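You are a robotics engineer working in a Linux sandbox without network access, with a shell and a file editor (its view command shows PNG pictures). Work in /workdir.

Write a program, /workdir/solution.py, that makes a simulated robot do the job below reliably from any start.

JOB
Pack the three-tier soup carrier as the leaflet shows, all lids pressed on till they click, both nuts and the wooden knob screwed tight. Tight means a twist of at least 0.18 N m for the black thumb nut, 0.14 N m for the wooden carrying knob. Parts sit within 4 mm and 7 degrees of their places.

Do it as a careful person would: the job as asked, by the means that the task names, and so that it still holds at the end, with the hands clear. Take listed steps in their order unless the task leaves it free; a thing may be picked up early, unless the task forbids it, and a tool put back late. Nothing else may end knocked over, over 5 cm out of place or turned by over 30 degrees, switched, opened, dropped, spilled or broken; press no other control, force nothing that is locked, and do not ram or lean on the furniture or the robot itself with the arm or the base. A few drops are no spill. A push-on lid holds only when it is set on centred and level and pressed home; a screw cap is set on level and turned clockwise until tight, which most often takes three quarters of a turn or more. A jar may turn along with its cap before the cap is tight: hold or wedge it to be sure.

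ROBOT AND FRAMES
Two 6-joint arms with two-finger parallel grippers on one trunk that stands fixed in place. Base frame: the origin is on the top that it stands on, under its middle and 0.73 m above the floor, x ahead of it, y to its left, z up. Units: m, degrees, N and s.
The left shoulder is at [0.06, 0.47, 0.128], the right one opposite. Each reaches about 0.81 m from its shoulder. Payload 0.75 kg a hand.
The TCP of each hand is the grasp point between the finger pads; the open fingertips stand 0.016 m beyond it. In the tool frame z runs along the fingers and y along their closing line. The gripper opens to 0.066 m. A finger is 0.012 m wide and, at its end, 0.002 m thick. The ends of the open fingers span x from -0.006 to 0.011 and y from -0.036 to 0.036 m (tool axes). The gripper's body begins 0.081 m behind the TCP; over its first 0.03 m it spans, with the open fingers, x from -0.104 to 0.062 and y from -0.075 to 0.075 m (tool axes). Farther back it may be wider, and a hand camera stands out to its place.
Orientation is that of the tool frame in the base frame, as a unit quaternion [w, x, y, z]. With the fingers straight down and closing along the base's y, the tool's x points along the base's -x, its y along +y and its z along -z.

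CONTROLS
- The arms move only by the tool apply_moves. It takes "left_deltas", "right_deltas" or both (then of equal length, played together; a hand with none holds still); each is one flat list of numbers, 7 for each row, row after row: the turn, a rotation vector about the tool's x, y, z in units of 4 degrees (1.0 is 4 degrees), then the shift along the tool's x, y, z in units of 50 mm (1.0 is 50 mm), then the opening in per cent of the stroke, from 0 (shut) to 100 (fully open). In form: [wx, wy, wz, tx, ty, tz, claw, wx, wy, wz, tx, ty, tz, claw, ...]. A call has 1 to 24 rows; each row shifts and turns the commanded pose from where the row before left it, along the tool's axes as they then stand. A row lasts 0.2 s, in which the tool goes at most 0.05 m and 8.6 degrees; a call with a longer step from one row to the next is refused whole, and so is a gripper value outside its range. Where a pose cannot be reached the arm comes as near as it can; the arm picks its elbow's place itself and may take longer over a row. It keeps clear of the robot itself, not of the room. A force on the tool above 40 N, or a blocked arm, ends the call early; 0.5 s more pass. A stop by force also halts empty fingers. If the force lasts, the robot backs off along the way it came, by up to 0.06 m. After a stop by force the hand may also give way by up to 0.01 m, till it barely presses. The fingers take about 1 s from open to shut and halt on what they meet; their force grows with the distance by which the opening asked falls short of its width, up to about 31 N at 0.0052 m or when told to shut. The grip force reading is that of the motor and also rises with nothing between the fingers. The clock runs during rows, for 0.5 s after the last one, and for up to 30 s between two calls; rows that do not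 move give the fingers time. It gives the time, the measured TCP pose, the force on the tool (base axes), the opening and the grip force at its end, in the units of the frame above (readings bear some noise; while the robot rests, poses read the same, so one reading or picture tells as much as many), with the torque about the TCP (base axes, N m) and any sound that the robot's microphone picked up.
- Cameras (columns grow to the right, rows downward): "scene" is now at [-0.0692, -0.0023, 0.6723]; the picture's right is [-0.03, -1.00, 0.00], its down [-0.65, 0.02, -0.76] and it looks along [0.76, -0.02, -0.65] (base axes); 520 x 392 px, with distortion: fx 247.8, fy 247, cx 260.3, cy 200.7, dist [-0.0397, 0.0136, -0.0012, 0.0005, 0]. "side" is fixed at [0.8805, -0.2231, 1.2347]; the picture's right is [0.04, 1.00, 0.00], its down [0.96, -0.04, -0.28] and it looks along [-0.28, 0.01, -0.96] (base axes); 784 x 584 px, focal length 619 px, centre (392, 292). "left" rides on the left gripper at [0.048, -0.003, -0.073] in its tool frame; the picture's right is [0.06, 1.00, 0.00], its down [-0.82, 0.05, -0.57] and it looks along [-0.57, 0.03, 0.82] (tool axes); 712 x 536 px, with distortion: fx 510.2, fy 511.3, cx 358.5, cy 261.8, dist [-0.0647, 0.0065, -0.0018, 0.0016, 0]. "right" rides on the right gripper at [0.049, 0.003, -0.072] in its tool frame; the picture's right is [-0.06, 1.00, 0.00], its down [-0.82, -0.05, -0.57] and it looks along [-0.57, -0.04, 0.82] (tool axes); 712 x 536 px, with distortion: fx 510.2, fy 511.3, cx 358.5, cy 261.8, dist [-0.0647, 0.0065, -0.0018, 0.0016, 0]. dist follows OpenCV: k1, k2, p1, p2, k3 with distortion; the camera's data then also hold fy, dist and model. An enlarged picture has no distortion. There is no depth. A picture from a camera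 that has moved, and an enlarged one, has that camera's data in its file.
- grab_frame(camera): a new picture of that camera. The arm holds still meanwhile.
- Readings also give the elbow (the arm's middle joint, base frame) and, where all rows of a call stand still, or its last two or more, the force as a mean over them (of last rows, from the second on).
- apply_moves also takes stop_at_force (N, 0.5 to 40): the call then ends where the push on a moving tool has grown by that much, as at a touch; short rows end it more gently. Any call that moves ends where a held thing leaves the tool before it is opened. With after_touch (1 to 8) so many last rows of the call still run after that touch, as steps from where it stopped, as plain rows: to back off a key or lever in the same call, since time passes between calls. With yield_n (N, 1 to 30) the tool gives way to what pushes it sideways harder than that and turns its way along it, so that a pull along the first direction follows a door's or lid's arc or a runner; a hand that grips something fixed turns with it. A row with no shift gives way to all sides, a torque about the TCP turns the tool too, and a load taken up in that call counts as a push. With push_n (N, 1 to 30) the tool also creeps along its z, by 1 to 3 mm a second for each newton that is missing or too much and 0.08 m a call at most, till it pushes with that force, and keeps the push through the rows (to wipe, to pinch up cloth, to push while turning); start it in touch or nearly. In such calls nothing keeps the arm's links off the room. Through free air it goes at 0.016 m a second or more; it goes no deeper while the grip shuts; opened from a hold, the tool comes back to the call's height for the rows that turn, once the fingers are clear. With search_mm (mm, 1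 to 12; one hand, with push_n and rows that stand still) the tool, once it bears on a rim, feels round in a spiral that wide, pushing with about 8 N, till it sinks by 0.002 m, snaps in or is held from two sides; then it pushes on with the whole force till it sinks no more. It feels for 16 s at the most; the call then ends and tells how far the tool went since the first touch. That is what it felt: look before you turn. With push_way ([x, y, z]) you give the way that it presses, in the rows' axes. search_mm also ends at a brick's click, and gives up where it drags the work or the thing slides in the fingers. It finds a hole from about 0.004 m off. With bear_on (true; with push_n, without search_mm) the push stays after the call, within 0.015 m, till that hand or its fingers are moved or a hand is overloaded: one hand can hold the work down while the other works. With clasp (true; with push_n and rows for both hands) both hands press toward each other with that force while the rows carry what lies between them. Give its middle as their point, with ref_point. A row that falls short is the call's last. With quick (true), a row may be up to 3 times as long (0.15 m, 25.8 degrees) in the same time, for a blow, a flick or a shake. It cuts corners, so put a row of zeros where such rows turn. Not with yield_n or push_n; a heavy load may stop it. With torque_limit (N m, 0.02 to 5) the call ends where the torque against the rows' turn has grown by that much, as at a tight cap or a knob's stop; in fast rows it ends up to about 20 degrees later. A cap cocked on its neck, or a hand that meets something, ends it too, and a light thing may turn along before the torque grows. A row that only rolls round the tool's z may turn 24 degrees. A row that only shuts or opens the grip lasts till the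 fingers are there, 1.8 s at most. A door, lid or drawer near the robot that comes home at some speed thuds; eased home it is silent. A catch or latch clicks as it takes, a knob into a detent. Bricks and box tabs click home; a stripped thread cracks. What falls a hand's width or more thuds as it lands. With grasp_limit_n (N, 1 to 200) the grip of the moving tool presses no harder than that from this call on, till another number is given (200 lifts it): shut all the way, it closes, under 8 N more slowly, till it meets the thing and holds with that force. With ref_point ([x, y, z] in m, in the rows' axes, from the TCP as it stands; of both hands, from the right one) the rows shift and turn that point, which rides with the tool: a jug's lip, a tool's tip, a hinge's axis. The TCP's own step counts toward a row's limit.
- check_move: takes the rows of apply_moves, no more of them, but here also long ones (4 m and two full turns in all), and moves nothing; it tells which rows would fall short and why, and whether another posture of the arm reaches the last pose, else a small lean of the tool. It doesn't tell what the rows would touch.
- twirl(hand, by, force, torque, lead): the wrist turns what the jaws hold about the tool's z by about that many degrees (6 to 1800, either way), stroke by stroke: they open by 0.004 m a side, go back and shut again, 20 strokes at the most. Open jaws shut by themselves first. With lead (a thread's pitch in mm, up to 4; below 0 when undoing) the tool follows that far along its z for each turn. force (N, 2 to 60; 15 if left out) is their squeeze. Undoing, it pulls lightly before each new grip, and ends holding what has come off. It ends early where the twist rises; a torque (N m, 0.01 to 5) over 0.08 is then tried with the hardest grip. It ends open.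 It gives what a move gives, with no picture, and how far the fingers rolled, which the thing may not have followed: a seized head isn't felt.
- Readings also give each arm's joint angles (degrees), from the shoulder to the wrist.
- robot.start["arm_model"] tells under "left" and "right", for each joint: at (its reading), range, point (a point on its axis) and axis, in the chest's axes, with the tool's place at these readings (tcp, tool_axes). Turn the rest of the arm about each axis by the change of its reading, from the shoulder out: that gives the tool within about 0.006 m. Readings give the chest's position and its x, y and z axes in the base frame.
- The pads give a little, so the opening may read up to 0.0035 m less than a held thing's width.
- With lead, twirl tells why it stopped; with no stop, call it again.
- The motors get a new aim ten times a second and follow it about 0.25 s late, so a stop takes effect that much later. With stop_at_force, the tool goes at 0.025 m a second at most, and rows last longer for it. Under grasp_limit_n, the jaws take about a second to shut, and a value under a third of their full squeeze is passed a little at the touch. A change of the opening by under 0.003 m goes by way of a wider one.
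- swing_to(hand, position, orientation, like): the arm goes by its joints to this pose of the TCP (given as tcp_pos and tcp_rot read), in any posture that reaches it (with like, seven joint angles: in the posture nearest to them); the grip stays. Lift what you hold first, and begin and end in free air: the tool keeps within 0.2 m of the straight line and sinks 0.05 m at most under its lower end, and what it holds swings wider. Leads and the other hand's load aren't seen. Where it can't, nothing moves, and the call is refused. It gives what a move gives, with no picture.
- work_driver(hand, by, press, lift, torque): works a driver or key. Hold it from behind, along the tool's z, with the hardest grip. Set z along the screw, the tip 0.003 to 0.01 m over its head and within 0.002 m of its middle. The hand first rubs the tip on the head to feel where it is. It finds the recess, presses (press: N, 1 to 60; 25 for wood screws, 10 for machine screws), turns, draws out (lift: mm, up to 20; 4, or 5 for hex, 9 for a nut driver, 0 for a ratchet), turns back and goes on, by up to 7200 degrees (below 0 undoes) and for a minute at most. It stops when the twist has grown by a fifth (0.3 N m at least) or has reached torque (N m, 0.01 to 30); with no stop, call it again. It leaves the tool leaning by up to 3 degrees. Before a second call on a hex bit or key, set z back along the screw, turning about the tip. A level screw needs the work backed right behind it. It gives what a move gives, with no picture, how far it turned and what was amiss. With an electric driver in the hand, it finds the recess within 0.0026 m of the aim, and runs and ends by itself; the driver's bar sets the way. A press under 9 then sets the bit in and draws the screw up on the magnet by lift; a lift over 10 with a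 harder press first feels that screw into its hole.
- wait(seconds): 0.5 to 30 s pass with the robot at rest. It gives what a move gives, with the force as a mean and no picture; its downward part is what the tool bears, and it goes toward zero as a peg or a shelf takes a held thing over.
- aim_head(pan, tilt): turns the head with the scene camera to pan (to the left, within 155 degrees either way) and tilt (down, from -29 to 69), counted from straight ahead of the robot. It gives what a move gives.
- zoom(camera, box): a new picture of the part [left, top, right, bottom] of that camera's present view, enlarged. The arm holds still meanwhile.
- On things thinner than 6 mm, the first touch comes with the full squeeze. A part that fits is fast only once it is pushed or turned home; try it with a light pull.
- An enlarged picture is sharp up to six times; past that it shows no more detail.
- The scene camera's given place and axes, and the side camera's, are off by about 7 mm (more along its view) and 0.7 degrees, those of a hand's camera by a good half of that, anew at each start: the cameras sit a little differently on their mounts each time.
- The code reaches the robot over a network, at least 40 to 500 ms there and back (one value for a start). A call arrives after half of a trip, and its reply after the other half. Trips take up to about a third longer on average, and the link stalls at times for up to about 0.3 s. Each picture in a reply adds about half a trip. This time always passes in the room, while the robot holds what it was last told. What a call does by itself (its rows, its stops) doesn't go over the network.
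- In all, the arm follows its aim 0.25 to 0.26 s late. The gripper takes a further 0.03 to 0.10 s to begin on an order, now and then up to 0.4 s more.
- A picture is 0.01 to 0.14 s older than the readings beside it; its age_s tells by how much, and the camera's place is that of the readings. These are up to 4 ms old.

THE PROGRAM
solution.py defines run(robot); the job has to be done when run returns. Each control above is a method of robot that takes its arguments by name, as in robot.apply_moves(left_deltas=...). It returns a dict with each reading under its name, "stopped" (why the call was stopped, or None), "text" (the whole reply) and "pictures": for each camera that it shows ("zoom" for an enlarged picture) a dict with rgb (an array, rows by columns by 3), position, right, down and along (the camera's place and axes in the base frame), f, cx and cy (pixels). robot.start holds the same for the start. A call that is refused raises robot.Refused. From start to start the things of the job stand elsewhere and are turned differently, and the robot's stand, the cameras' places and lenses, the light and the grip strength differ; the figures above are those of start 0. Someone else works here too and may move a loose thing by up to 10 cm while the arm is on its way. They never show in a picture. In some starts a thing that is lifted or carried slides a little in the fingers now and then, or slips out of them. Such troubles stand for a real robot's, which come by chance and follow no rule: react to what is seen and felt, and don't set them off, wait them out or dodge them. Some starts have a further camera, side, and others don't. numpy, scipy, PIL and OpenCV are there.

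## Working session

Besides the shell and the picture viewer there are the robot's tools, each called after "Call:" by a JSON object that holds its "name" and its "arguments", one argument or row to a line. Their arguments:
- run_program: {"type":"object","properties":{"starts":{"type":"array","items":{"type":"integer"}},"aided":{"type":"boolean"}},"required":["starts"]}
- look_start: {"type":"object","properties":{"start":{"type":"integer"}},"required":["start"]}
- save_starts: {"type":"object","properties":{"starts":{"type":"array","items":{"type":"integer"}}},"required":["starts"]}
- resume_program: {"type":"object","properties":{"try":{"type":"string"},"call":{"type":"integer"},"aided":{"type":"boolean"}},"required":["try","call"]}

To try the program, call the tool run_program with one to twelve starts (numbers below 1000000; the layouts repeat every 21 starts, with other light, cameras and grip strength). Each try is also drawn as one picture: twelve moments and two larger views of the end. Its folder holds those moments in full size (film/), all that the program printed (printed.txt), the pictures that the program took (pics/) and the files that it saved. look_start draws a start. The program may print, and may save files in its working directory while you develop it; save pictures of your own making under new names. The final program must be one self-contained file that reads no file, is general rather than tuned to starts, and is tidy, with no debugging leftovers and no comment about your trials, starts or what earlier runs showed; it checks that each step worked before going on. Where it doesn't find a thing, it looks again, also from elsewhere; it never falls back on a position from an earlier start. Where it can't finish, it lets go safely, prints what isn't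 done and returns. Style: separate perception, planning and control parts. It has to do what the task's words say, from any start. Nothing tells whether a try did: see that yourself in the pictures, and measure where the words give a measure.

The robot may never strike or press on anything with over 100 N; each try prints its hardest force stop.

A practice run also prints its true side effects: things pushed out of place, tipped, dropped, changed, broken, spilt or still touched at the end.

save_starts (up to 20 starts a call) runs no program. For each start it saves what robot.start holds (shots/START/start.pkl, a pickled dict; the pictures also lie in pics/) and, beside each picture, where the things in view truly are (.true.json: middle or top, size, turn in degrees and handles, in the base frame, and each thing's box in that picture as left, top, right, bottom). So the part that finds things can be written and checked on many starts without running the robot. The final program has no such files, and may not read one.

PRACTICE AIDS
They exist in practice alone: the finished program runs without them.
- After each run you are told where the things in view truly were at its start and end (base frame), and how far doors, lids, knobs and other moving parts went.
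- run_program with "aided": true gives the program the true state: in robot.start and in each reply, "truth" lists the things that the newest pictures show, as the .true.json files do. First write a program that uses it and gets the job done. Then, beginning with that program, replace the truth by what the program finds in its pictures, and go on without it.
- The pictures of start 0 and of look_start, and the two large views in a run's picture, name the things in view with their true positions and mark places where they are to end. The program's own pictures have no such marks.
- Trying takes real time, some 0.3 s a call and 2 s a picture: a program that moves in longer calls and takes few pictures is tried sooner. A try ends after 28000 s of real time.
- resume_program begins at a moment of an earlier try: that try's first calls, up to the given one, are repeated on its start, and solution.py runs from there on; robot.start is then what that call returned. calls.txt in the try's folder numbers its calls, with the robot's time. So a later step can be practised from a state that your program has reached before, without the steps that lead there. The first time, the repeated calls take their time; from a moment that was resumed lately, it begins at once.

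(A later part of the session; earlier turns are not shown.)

View /workdir/v/a.png

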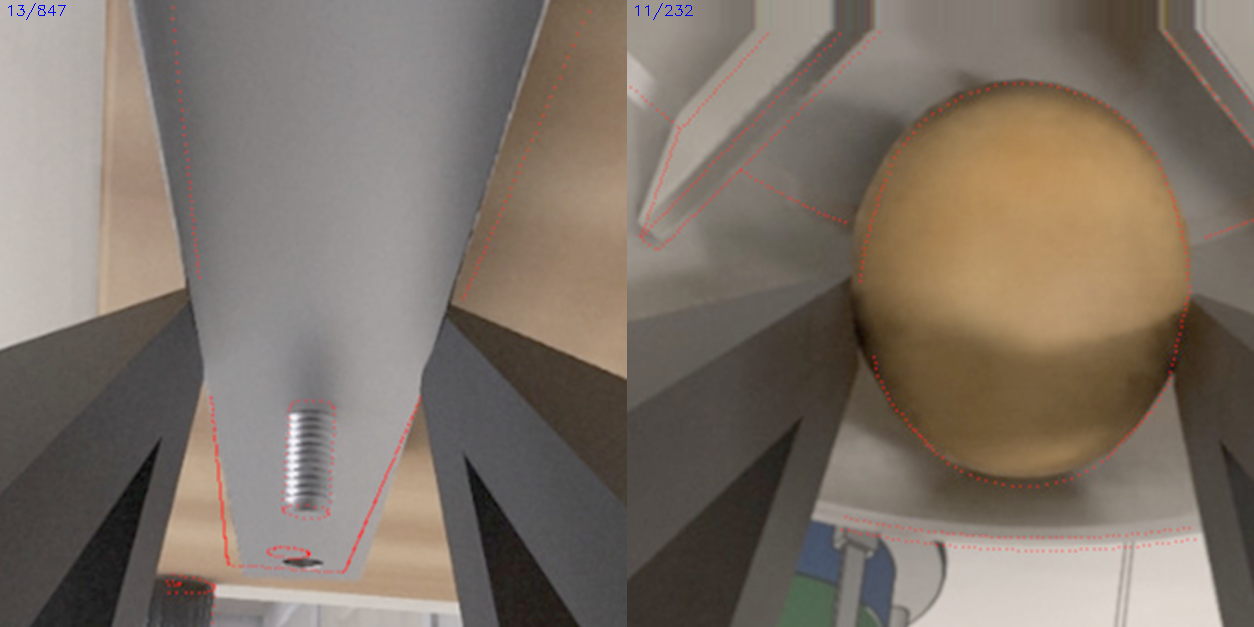

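```bash
cd /workdir && wc -l src/*.py && cat src/g_paths.py src/h_grips.py
```

```text
   318 src/a_geometry.py
   108 src/b_kinematics.py
   112 src/c_parts.py
   327 src/d_vision.py
   184 src/e_belief.py
   273 src/f_world.py
   164 src/g_paths.py
   426 src/h_grips.py
   197 src/i_control.py
   151 src/j_looking.py
   294 src/k_skills.py
   106 src/l_job.py
  2660 total
from f_world import *

# =============================================================================
# Planning: clearance and paths
# =============================================================================

FAR = 0.02
TRAVEL_MARGIN = 0.018
WALL_Y = 0.625
FINGER_CORNERS = np.vstack([solid.corners for solid in FINGERS[1].solids])
PALM_CORNERS = np.vstack([solid.corners for solid in PALM.solids])
HAND_SKINS = {shape: shape.surface(8 * MM, 15 * MM) for shape in (*FINGERS.values(), PALM)}
LINK_SKIN = unit(grid([-1] * 3, [1] * 3, 0.5)) * LINK_RADIUS
ARM_BASE_SKIN = Lathe([(0, -128), (105, -128), (105, -108), (70, -108), (70, -40), (50, 25), (0, 25)]).surface(0.015, 0.015)


class Unable(Exception):
    """A step cannot be done as it was meant to be."""


class Room:
    """What one arm has to keep clear of: the things as they stand now, and any further points."""

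    def __init__(self, world, arm, but=None, with_other_arm=True, further=()):
        self.arm = arm
        points = [apply(thing.pose, thing.kind.skin) for thing in world.known()
                  if thing is not but and thing.kind is not BOARD and not thing.rides_on(arm)]
        points += [*further, *(other.chain.shoulder + ARM_BASE_SKIN for other in world.arms.values())]
        for other in (other for other in world.arms.values() if with_other_arm and other is not arm):
            points += [apply(pose, HAND_SKINS[shape]) for shape, pose in hand_solids(other.pose, other.opening)]
            points += [bone + LINK_SKIN for bone in other.chain.bones(other.q)]
        self.points = np.vstack(points)
        self.columns = np.array(self.points.T, np.float32, order="C")
        self.tree = cKDTree(self.points, balanced_tree=False)
        self.boards = [inverse(board.pose) for board in world.of(BOARD) if board.found]

    def above_ground(self, points):
        """The distance of each point from the table, the boards and the wall."""
        gaps = np.minimum(points[:, 2], WALL_Y - points[:, 1])
        for board in self.boards if gaps.min() < FAR + BOARD_TOP else ():
            gaps = np.minimum(gaps, BOARD.shape.solids[0].distance(apply(board, points)))
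        return gaps

    def around_hand(self, tool, opening):
        """The clearances of the fingers from things, of the fingers from the ground, and of the palm."""
        back = inverse(tool).astype(np.float32)
        x, y, z = back[:3, :3] @ self.columns + back[:3, 3:]
        near = np.flatnonzero((np.abs(x + 0.025) < 0.107) & (np.abs(y) < 0.095) & (np.abs(z + 0.08) < 0.116))
        x, y, z = x[near], np.abs(y[near]), z[near]
        corners = FINGER_CORNERS + [0, opening / 2, 0]
        ground = self.above_ground(apply(tool, np.vstack([corners, corners * [1, -1, 1], PALM_CORNERS])))
        return (FINGERS[1].distance(np.array([x, y - opening / 2, z]).T, FAR), ground[:2 * len(corners)].min(),
                min(PALM.distance(np.array([x, y, z]).T, FAR), ground[2 * len(corners):].min()))

    def around_links(self, q):
        return self.tree.query(self.arm.chain.bones(q)[4:], distance_upper_bound=FAR + LINK_RADIUS)[0].min() - LINK_RADIUS

    def clearance(self, q, opening, load):
        """The clearance of the whole arm; load is None, or the kind of a held thing with its pose in the tool frame."""
        tool = self.arm.tool(q)
        least = min(*self.around_hand(tool, opening), self.around_links(q))
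        if load:
            points = apply(tool @ load[1], load[0].surface[::2])
            least = min(least, self.tree.query(points, distance_upper_bound=FAR)[0].min(), self.above_ground(points).min())
        return least


def wrist_of(tool):
    return tool[:3, 3] - WRIST_TO_TCP * tool[:3, 2]


def follow(arm, tools):
    """The joint path through a row of tool poses, or None if the arm cannot follow them."""
    path = []
    for tool in tools:
        q = arm.joints(tool)
        if q is None or path and np.abs(q - path[-1]).max() > 30 * DEG:
            return None
        path.append(q)


def line(arm, end):
    """The joint path that takes the tool straight to a pose, or None."""
    change = difference(end, arm.pose)
    count = int(norm(change[:3]) / 0.01 + norm(change[3:]) / (5 * DEG)) + 2
    path = follow(arm, (changed(arm.pose, change * share) for share in np.linspace(0, 1, count)[1:]))
    return None if path is None else np.vstack([arm.q, path])


def clearing_rise(room, load):
    """How far the hand has to go straight up to be clear of everything."""
    for rise in np.arange(0, 0.2, 0.01):
        q = room.arm.joints(shifted(room.arm.pose, rise * UP))
        if q is not None and room.clearance(q, room.arm.opening, load) > TRAVEL_MARGIN / 2:
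            break
    return rise


def leg(arm, start, end, level):
    """The joint path between two postures; with level, a held thing is not tipped on the way."""
    first, last = arm.tool(start), arm.tool(end)
    shares = np.linspace(0, 1, int(norm(last[:3, 3] - first[:3, 3]) / 0.02 + np.abs(end - start).max() / (10 * DEG)) + 2)
    path = start + np.outer(shares, end - start)
    if level is None:
        return path
    tools = []
    for q, share in zip(path, shares):
        tool = arm.tool(q)
        up = unit((1 - share) * first[:3, :3] @ level + share * last[:3, :3] @ level)
        axes = shortest_turn(tool[:3, :3] @ level, up) @ tool[:3, :3]
        wrist = np.r_[wrist_of(tool)[:2], (1 - share) * wrist_of(first)[2] + share * wrist_of(last)[2]]
        tools.append(make_pose(wrist + WRIST_TO_TCP * axes[:, 2], axes))
    return follow(arm, tools)


def detours(arm, q):
    """Postures with the tool raised and drawn in from where q has it."""
    tool = arm.tool(q)
    inward = unit((arm.chain.shoulder - tool[:3, 3]) * [1, 1, 0])
    postures = (arm.joints(shifted(tool, inward * back + UP * rise))
                for back in (0, 0.05, 0.14) for rise in (0, 0.03, 0.065, 0.12, 0.2, 0.28)
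                if back + rise > 0 and tool[2, 3] + rise < 0.42)
    return [posture for posture in postures if posture is not None]


def route(room, start, end, opening, load):
    """A short way between two postures, as a list of joint paths, with the widest margin that there is room for."""
    for margin in TRAVEL_MARGIN * np.array([1, 0.6, 0.3]):
        if paths := route_with_margin(room, start, end, opening, load, margin):
            return paths
    raise Unable("there is no clear way")


def route_with_margin(room, start, end, opening, load, margin):
    arm = room.arm
    nodes = np.array([start, end, *detours(arm, start), *detours(arm, end)])
    places = np.array([arm.tool(q)[:3, 3] for q in nodes])
    lengths = norm(places[:, None] - places) + 0.05 * norm(nodes[:, None] - nodes) + 0.04
    lengths *= 1 + 3 * bool(load) * (places[:, None, 2] + places[:, 2])
    tight = np.array([room.clearance(q, opening, load) for q in nodes[:2]]) - 2 * MM

    def clear(q):
        away = norm(arm.tool(q)[:3, 3] - places[:2]) + 0.05 * norm(q - nodes[:2])
        return room.clearance(q, opening, load) > min(margin, *(tight + 0.12 * away))

    for node in (node for node, q in enumerate(nodes) if not clear(q)):
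        lengths[node] = lengths[:, node] = 0
    legs = {}
    while True:
        before = dijkstra(lengths, indices=0, return_predecessors=True)[1]
        if before[1] < 0:
            return None
        steps = [(before[1], 1)]
        while steps[0][0] != 0:
            steps.insert(0, (before[steps[0][0]], steps[0][0]))
        for step in (step for step in steps if step not in legs):
            path = leg(arm, *nodes[list(step)], load[1][:3, 2] if load else None)
            if path is None or not all(clear(q) for q in (*path[2:-1:3], *path[1:-1:3], *path[3:-1:3])):
                lengths[step] = 0
                break
            legs[step] = path
        else:
            return [legs[step] for step in steps]
from g_paths import *

# =============================================================================
# Planning: grips, and how to bring a thing to its place
# =============================================================================

PAD = np.array([2, 0, 8]) * MM
SPREAD_TO_TAKE, SPREAD_TO_LEAVE, SPREAD_TO_TWIST = 12 * MM, 5 * MM, 18 * MM
FREE = 12 * MM
MOVE_COST, DROP_COST = 2.0, 0.2 / MM
PITCHES = (-20, -10, 0, 10, 20, 30, 38, 45, 50, 54, 57, 60)

# tool: the tool's pose in the thing's frame. width: what is between the pads.
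# slouch: the tilt with which the thing is let fall flat, where the hand would else meet the table.
Grip = collections.namedtuple("Grip", "tool width cost slouch")
# One end of a move: the tool's pose there, and the height from which it comes straight down.
End = collections.namedtuple("End", "cost tool rise")
NO_END = End(np.inf, None, 0.0)


def grips_at(spot, yaws, width, pitches=PITCHES, cost=0.0):
    """Grips, leaning by the pitches toward the yaws, whose fingertips come down to a spot (millimetres, degrees)."""
    grips = []
    for yaw, pitch in itertools.product(yaws, pitches):
        axes = rot_z(yaw * DEG) @ rot_y(np.pi - pitch * DEG)
        tips = (FINGER_CORNERS[:4] - PAD) @ axes[2]
        tool = make_pose(np.multiply(spot, MM) - axes @ PAD - UP * tips.min(), axes)
        grips.append(Grip(tool, width * MM, cost + ((pitch - 10) / 60) ** 2, (pitch - 50) * DEG * (60 < pitch < 90)))
    return grips


WALL_GRIPS = [grip for bearing in range(45, 136, 15) for grip in grips_at(
    rot_z(bearing * DEG) @ [58.7, 0, 33.5], (bearing - 90, bearing + 90), 2.5, (0, 15, 30, 40, 50), ((bearing - 90) / 70) ** 2)]
GRIPS = {
    BLUE_TIN: WALL_GRIPS, GREEN_TIN: WALL_GRIPS, RED_TIN: WALL_GRIPS,
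    ROLL: grips_at((0, 0, 7), [0], 38.8, (-15, 15, *PITCHES, 70, 80)) + grips_at((0, 0, 15), [0], 38, cost=2.0),
    POT: grips_at((0, 0, 13), [0], 42, (*PITCHES, 65, 72)),
    POT_LID: grips_at((0, 0, 3), [0], 48.8, (*PITCHES, 67, 74, 81)),
    PHIAL: grips_at((0, 0, 26), [0], 19.2) + grips_at((0, 0, 13), [0], 18, (38, 45, 52, 58, 90, 110, 125, 135), 0.1),
    STEEL_LID: grips_at((0, 0, 10), [0], 27.6),
    NUT: grips_at((0, 0, 3), [0], 29, (*PITCHES, 67, 74, 81, 88)),
    KNOB: grips_at((0, 0, 13), [0], 37.6, (*PITCHES, 65)),
    YOKE: [grip for x, z in ((0, 0), (22, -2), (-22, -2), (12, 1.2), (-12, 1.2))
           for grip in grips_at((x, 0, z), (0, 180), 24, PITCHES[2::1 + (z > 0)], max(z, 0))],
    SPOON: grips_at((0, 0, 130), (0, 180), 4.4) + grips_at((0, 0, 88), (0, 180), 3, (60, 70))
    + grips_at((0, 0, 117), (90, 270), 32, cost=1.0)}


def twisting_grips(height, depth, width):
    """Grips whose axis of roll meets a round thing's axis at a height, and at a depth beyond the TCP (millimetres)."""
    return [Grip(make_pose(UP * (height + 4 * np.sin(pitch)) * MM, rot_y(np.pi - pitch)) @ make_pose(-UP * depth * MM),
                 width * MM, pitch / (8 * DEG), 0) for pitch in np.arange(0, 43, 3) * DEG]


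# Lids are pressed with the shut fingertips; nuts and the knob are turned by the wrist.
FASTENING_GRIPS = {NUT: twisting_grips(8.5, 11, 29), KNOB: twisting_grips(21, 6, 37.6),
                   **{kind: grips_at((-2, 0, kind.height / MM + 4), [0], 0, PITCHES[2:]) for kind in (POT_LID, STEEL_LID)}}


def likenesses(kind, pose, slouch=0.0):
    """The poses in which a thing looks as it does in this one, each tipped by slouch."""
    if kind.period:
        turns = np.arange(0, 2 * np.pi - 0.01, kind.period)
    else:
        turns = np.arange(0, 360, 15) * DEG + np.arctan2(pose[2, 1], pose[2, 0]) * (tilt_of(pose) > 10 * DEG)
    lift = UP * kind.foot * np.sin(slouch)
    return [pose @ make_pose(lift, rot_z(turn) @ rot_y(slouch)) for turn in turns]


def nearest_likeness(kind, pose, near):
    turn = yaw_of(inverse(pose) @ near)
    return pose @ make_pose(axes=rot_z(turn - wrap(turn, kind.period) if kind.period else turn))


def awkwardness(q):
    """The cost of a posture: high near the joints' limits, and with the wrist wound up."""
    if q is None:
        return np.inf
    slack = np.minimum(q - JOINT_LOW, JOINT_HIGH - q)
    return 2.5 * np.exp(-slack / (8 * DEG)).sum() + 0.15 * q[3] ** 2 + 0.04 * q[5] ** 2


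def tightness(fingers, ground, palm):
    """The cost of the hand's clearances."""
    if fingers < 0.2 * MM or ground < 0.7 * MM or palm < 2 * MM:
        return np.inf
    return 3 * (np.exp(-fingers / (2.5 * MM)) + np.exp(-ground / MM) + np.exp(-palm / (5 * MM)))


def free_rise(room, kind, pose):
    """How far a thing has to be lifted to be clear of all others."""
    skin = apply(pose, kind.skin[::2])
    rises = np.arange(0.02, 0.2, 0.006)
    return next((rise for rise in rises if room.tree.query(skin + rise * UP, distance_upper_bound=FREE)[0].min() > 0.8 * FREE), rises[-1])


def come_down(room, tool, opening, least_rise, worst):
    """The end at a tool pose, unless it costs more than worst."""
    cost, step = 0.0, least_rise / np.ceil(least_rise / 0.02)
    for rise in np.arange(0, least_rise + 0.12, step):
        raised = shifted(tool, rise * UP)
        q = room.arm.joints(raised)
        if q is None:
            return End(cost + 0.5, tool, rise - step) if rise > least_rise + MM else NO_END
        fingers, ground, palm = room.around_hand(raised, opening)
        palm = min(palm, room.around_links(q))
        cost = max(cost, awkwardness(q) + tightness(fingers, ground, palm))
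        if cost >= worst:
            return NO_END
        if rise > least_rise - MM and min(fingers, ground, palm) > FREE:
            break
    return End(cost, tool, rise)


def best_end(room, poses, grip, spread, least_rise):
    """The best way for the room's arm to have a thing at one of the poses, with that grip."""
    best = NO_END
    options = [(awkwardness(room.arm.joints(pose @ grip.tool)), pose @ grip.tool) for pose in poses]
    for least, tool in sorted(options, key=rank):
        if least < best.cost:
            best = min(best, come_down(room, tool, grip.width + spread, least_rise, best.cost), key=rank)
    return best


class Stop:
    """A pose at which a thing is taken or left, with the best end there for each arm and grip."""

    def __init__(self, rooms, kind, pose, spread=SPREAD_TO_TAKE, rest=False):
        self.pose, self.spread = pose, spread
        poses, rise = likenesses(kind, pose), free_rise(rooms[0], kind, pose)
        self.ends = [best_end(room, likenesses(kind, pose, grip.slouch) if rest and grip.slouch else poses, grip, spread, rise)
                     for room in rooms for grip in GRIPS[kind]]
        self.costs = np.array([end.cost for end in self.ends]) + [grip.cost / 2 for _ in rooms for grip in GRIPS[kind]]

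    def to(self, other):
        """The cost of one move from here to another stop."""
< truncated lines 315-323 >
...s()]


def first_stop(world, thing):
    """The stop at which a thing is taken, with the fingers less wide apart if there is no room otherwise."""
    rooms = rooms_without(world, thing)
    stop = Stop(rooms, thing.kind, thing.pose)
    if stop.costs.min() > 5:
        narrow = Stop(rooms, thing.kind, thing.pose, SPREAD_TO_LEAVE)
        narrow.costs += 1.5
        stop = min(stop, narrow, key=lambda option: option.costs.min())
    np.add.at(stop.costs, thing.grips_tried, 0.6)
    return stop


def last_stop(rooms, seat):
    """The stop at which a part is let go at its seat, no higher above it than need be."""
    best = (np.inf, None)
    for drop in seat.drops:
        if best[0] > 2 + DROP_COST * drop:
            stop = Stop(rooms, seat.kind, shifted(seat.pose, drop * UP), SPREAD_TO_LEAVE)
            best = min((stop.costs.min() + DROP_COST * drop, stop), best, key=rank)
    return best[1]


def resting_places(world, thing, room):
    """A few level poses with free space around them: near one arm, near the other, and between them."""
    kind = thing.kind
    if kind is SPOON:
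        return [holder.pose for holder in world.of(HOLDER)]
    spots = grid([0.2, -0.5], [0.64, 0.5], 0.015)
    space = cKDTree(room.points[room.points[:, 2] < 0.2, :2]).query(spots)[0] - kind.radius
    gaps = world.off_board(spots)
    level = (gaps < -max(kind.foot, 0.4 * kind.radius) - 0.004) | (gaps > kind.radius + 0.008)
    spots, space, gaps = (values[level & (space > 0.01)] for values in (spots, space, gaps))
    spans = np.array([norm(spots - arm.chain.shoulder[:2]) for arm in world.arms.values()]).T
    costs = 4 * np.exp(-space / 0.02) + 2 * norm(spots - thing.middle[:2]) + 30 * np.maximum(0.36 - spans.min(1), 0)
    reaches = [pair[::way] for pair in ((0.52, 2), (0.57, 0.72), (0.62, 0.72), (0.59, 0.62), (0.66, 0.7)) for way in (1, -1)]
    chosen = {np.argmin(costs + 60 * np.maximum(spans - reach, 0).sum(1)) for reach in reaches if len(spots)}
    stances = [rot_z(turn) for turn in np.arange(0, kind.period or 1, 60 * DEG)]
    if kind is PHIAL and tilt_of(thing.pose) > 45 * DEG:
        stances += [rot_z(turn * DEG) @ rot_x(np.pi / 2) for turn in (-35, 35)]
    return [make_pose([*spots[i], BOARD_TOP * (gaps[i] < 0) - (kind.surface @ axes[2]).min()], axes) for i in chosen for axes in stances]


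# One move of a thing, with the cost of all that bring it to its goal, and whether it is the last of them.
Move = collections.namedtuple("Move", "cost thing way arm grip take spread goal last")


def plan_move(world, thing, finish, reserved=()):
    """The first of the moves that bring a thing to its last stop; with reserved points, one to a rest clear of them."""
    start = first_stop(world, thing)
    rooms = rooms_without(world, thing, reserved)
    left = {} if reserved else {finish: 0.0}
    if reserved or thing.kind is not SPOON and start.to(finish) > start.by_a_rest_to(finish):
        rests = [Stop(rooms, thing.kind, pose, rest=True) for pose in resting_places(world, thing, rooms[0])]
        left.update({rest: min(rest.to(finish), 100 if reserved else np.inf, *(rest.to(other) + other.to(finish) for other in rests))
                     for rest in rests})
    cost, stop = min(((start.to(stop) + left[stop], stop) for stop in left), key=rank, default=(np.inf, None))
    if cost == np.inf:
        raise Unable(f"no hand can {'take' if start.costs.min() == np.inf else 'place'} the {thing.name}")
    way = np.argmin(start.costs + stop.costs)
    room, grip = list(itertools.product(rooms, GRIPS[thing.kind]))[way]
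    return Move(cost, thing, way, room.arm, grip, start.ends[way], start.spread, stop.pose, stop is finish)


def plan_end(world, arm, thing, poses, grip, spread):
    """The best end at one of the poses, as things stand now."""
    room = Room(world, arm, thing)
    end = best_end(room, poses, grip, spread, free_rise(room, thing.kind, poses[0]))
    if end is NO_END:
        raise Unable(f"there is no room or reach for the hand at the {thing.name}")
    return end


def plan_rest(world, arm, thing, grip):
    """The best end at which a held thing can be put down."""
    room = Room(world, arm, thing)
    ends = [best_end(room, likenesses(thing.kind, pose, grip.slouch), grip, SPREAD_TO_LEAVE, free_rise(room, thing.kind, pose))
            for pose in resting_places(world, thing, room)]
    if (end := min([NO_END, *ends], key=rank)) is NO_END:
        raise Unable(f"there is nowhere to put the {thing.name}")
    return end


def best_fastening(world, kind, pose):
    """The cost, arm, grip and end with which a part at a pose is best pressed or turned home."""
    best = (np.inf, None, None, NO_END)
    for grip, room in itertools.product(FASTENING_GRIPS[kind], rooms_without(world, None)):
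        if grip.cost < best[0]:
            end = best_end(room, likenesses(kind, pose), grip, SPREAD_TO_TWIST * bool(grip.width), 0.012)
            best = min(best, (end.cost + grip.cost, room.arm, grip, end), key=rank)
    return best


def stroke_range(room, tool, opening, most_slant):
    """How far the open hand can roll back and on from a tool pose, with the fingers' closing line about level."""
    ends = []
    for way in (-1, 1):
        for angle in way * np.arange(10, 161, 5) * DEG:
            q = room.arm.joints(rolled := tool @ make_pose(axes=rot_z(angle)))
            if q is None or abs(q[5]) > 160 * DEG or abs(rolled[2, 1]) > most_slant or room.around_hand(rolled, opening)[2] < 8 * MM:
                break
        ends.append(angle - way * 5 * DEG)
    return ends


def viewpoints(world, arm, middle, radius, tool):
    """Yields clear tool poses, turned about as the given one, from which the hand's camera shows a ball."""
    room = Room(world, arm)
    sight = rot_y(-23 * DEG) @ UP
    pitch = np.arcsin(-tool[2, 0])
    for stretch, most in itertools.product((1, 1.3, 1.7, 2.2), np.array([15, 30, 45]) * DEG):
        axes = tool[:3, :3] @ rot_y(max(pitch - most, 0))
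        pose = make_pose(middle - axes @ (CAMERA_IN_TOOL + sight * stretch * (0.12 + radius)), axes)
        q = arm.joints(pose)
        if awkwardness(q) < 2.5 and room.clearance(q, FULL_OPENING, None) > TRAVEL_MARGIN:
            yield pose


# -----------------------------------------------------------------------------
# The places in the carrier
# -----------------------------------------------------------------------------

class Place:
    """A pose that is fixed to a thing, with the play that a part has there (millimetres)."""

    def __init__(self, base, position, play):
        self.base, self.relative, self.play = base, make_pose(np.multiply(position, MM)), play * MM

    @property
    def pose(self):
        return self.base.pose @ self.relative


class Seat(Place):
    """Where a part belongs.

    On its way down, it meets an edge at each gate, the last of them depth above the seat.
    It is let go at one of the drops, and stands proud by so much until it is pressed or screwed home.
    """

    def __init__(self, kind, base, position, depth, play, gates=(), drops=(), proud=0):
        super().__init__(base, position, play)
        self.kind, self.drops, self.proud = kind, np.multiply(drops or [proud], MM), proud * MM
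        self.gates = [*gates, Place(base, np.add(position, UP * depth), play)]
        self.part, self.tolerance = None, 2.8 * MM

    def holds_part(self, proud=0.0):
        """Tells whether the part is believed to be in its seat, or at the most so far above."""
        if not self.part or not self.part.found or self.part.parent is not self.base:
            return False
        right = nearest_likeness(self.kind, self.pose, self.part.pose)
        miss = difference(self.part.pose, right)
        heights = (apply(self.part.pose, self.kind.surface) - apply(right, self.kind.surface))[:, 2]
        return norm(miss[:2]) < self.tolerance and heights.max() < proud + self.tolerance and norm(miss[3:]) < (12 if proud else 6) * DEG


def leaflet_seats(frame):
    """Yields the seats in the leaflet's order; each must have its part before the next is drawn."""
    rods = [Place(frame, (0, 0, 150), 4.5), Place(frame, (0, 0, 133), 2.2)]
    yield (blue := Seat(BLUE_TIN, frame, (0, 0, 8), 0, 2.2, rods))
    for x, y in itertools.product((24, -24), repeat=2):
        yield Seat(ROLL, blue.part, (x, y, 4), 20, 2.5, drops=(11, 16, 22, 30))
    yield (green := Seat(GREEN_TIN, blue.part, (0, 0, 46), 4.2, 1.2, rods))
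    pots = [Seat(POT, green.part, (x, 0, 4), 6.1, 1.5) for x in (28, -28)]
    yield from pots
    for pot in pots:
        yield Seat(POT_LID, pot.part, (0, 0, 17), 12, 1.2, proud=5)
    for y in (39, -39):
        yield Seat(PHIAL, green.part, (0, y, 4), 12, 1.8)
    yield (red := Seat(RED_TIN, green.part, (0, 0, 46), 4.2, 1.2, rods))
    yield Seat(STEEL_LID, red.part, (0, 0, 46), 4.2, 1.4, proud=2)
    yield (yoke := Seat(YOKE, frame, (0, 0, 171), 16, 1.3))
    for x in (ROD_X, -ROD_X):
        yield Seat(NUT, frame, (x, 0, 175.2), 12, 1.2, proud=5.5)
    yield Seat(SPOON, frame, (0, SOCKET_Y, 8), 34, 1.3, drops=(4, 12, 20))
    yield Seat(KNOB, yoke.part, (0, 0, 4.2), 13, 1.2, proud=5.5)


# -----------------------------------------------------------------------------
# Where the frame is to stand while it is packed
# -----------------------------------------------------------------------------

ROD_RISE = 0.045
SMALL_KINDS = (POT_LID, POT, ROLL, KNOB, PHIAL, NUT)
ROD_GRIPS = [grips_at((x, 0, 143), np.arange(-75, 76, 15) + 180 * (x > 0), 10.4, (35, 45, 55)) for x in (ROD_X, -ROD_X)]


def stations(world):
    """Poses for the frame between the boards, as near an arm as the larger things allow, the most promising first."""
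    larger = np.vstack([apply(thing.pose, thing.kind.skin) for thing in world.known()
                        if thing.kind not in (FRAME, BOARD, *SMALL_KINDS)])
    spots = grid([0.3, -0.2], [0.62, 0.2], 0.003)
    spots = spots[np.minimum(cKDTree(larger[:, :2]).query(spots)[0] - 0.004, world.off_board(spots)) > FRAME.radius + 0.005]
    options = []
    for arm, turn in itertools.product(world.arms.values() if len(spots) else (), np.array([0, 30, -30, 55, -55]) * DEG):
        spot = spots[norm(spots - arm.chain.shoulder[:2]).argmin()]
        way, yaw = spot - arm.chain.shoulder[:2], yaw_of(world.of(FRAME)[0].pose) + turn
        askew = abs(np.cos(yaw - np.arctan2(way[1], way[0])))
        options.append((norm(way) - 0.03 * way[1] + 0.02 * abs(turn) + 0.03 * askew, make_pose([*spot, 0], rot_z(yaw))))
    return [pose for _, pose in sorted(options, key=rank)]


def loose(world, kind):
    """The things of a kind that are not in the carrier, the nearest to an arm first."""
    things = [thing for thing in world.of(kind) if thing.found and not thing.seated]
    return sorted(things, key=lambda thing: min(norm(thing.middle - arm.chain.shoulder) for arm in world.arms.values()))


class Rehearsal:
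    """Packs the carrier in thought, with the frame at a station.

    early: the things that are easier to take before the frame is moved. late: those best taken right after that.
    reserved: points of the packed carrier and of the frame's way.
    """

    def __init__(self, world, station):
        self.station, self.troubles, self.finishes, self.early, self.late = station, [], {}, [], []
        disc = np.vstack([ring(radius, 8, 60) for radius in np.linspace(20, FRAME.radius / MM, 4)])
        self.way = np.vstack([middle + disc for middle in np.linspace(world.of(FRAME)[0].pose[:3, 3], station[:3, 3], 8)])
        moved = copy.deepcopy(world)
        moved.of(FRAME)[0].relative = station
        packed = copy.deepcopy(moved)
        for seat in leaflet_seats(packed.of(FRAME)[0]):
            seat.part = part = [*loose(packed, seat.kind), *(thing for thing in packed.of(seat.kind) if not thing.found)][0]
            self.finishes[seat.kind] = finish = last_stop(rooms_without(packed, part), seat)
            self.troubles.append(finish.costs.min() + DROP_COST * (finish.pose[2, 3] - seat.pose[2, 3] - seat.drops[0]))
            if part.found:
                start = first_stop(packed, part)
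                self.troubles.append(start.to(finish) - MOVE_COST if seat.kind is SPOON else start.costs.min())
                number = packed.things.index(part)
                for moment, things in ((moved, self.late), (world, self.early)):
                    if seat.kind in SMALL_KINDS and self.troubles[-1] > 2.5:
                        cost = first_stop(moment, moment.things[number]).costs.min() + 0.7
                        things += [world.things[number]] * bool(cost < self.troubles[-1])
                        self.troubles[-1] = min(cost, self.troubles[-1])
            part.relative, part.parent, part.seated = seat.pose, None, True
            if seat.kind in (NUT, KNOB):
                self.troubles.append(best_fastening(packed, seat.kind, finish.pose)[0])
        self.reserved = [self.way, *(apply(thing.pose, thing.kind.skin) for thing in packed.of(FRAME, GREEN_TIN, RED_TIN))]
        self.cost = norm(np.minimum(self.troubles, 50))

    def in_the_way(self, thing):
        return cKDTree(self.way[:, :2]).query(apply(thing.pose, thing.kind.surface)[:, :2])[0].min() < 0.007


def plan_station(world):
    """The rehearsal at the first station from which packing is easy, or else at the best."""
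    rehearsals = []
    for station in stations(world):
        rehearsals.append(Rehearsal(world, station))
        best = min(rehearsals, key=lambda rehearsal: rehearsal.cost)
        if max(best.troubles) < 3 + 0.7 * len(rehearsals):
            break
    if not rehearsals:
        raise Unable("there is no room for the frame")
    return best


def plan_carry(world, frame, station):
    """For each arm, a grip on a rod that serves from where the frame is to the station."""
    def best(room, grips):
        return min(((sum(best_end(room, [pose], grip, 0.02, ROD_RISE).cost for pose in (frame.pose, station)) + grip.cost, grip)
                    for grip in grips), key=rank)

    rooms = rooms_without(world, frame)
    pairs = [[best(*choice) for choice in zip(rooms, ROD_GRIPS[::way])] for way in (1, -1)]
    cost, pair = min(((sum(map(rank, pair)), pair) for pair in pairs), key=rank)
    if cost == np.inf:
        raise Unable("the hands cannot take the frame")
    return {room.arm: grip for room, (_, grip) in zip(rooms, pair)}


def carrying_legs(grips, start, station):
    """The legs along which hands with these grips lift the frame, carry it and set it down."""
    stops = [start, shifted(start, 0.014 * UP), shifted(station, 0.014 * UP), shifted(station, -MM * UP)]
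    legs = [{hand: follow(hand.arm, [changed(a, difference(b, a) * share) @ grip.tool for share in np.linspace(0, 1, 12)])
             for hand, grip in grips.items()} for a, b in zip(stops, stops[1:])]
    if any(path is None for paths in legs for path in paths.values()):
        raise Unable("the frame's way is out of reach")
    return legs
```

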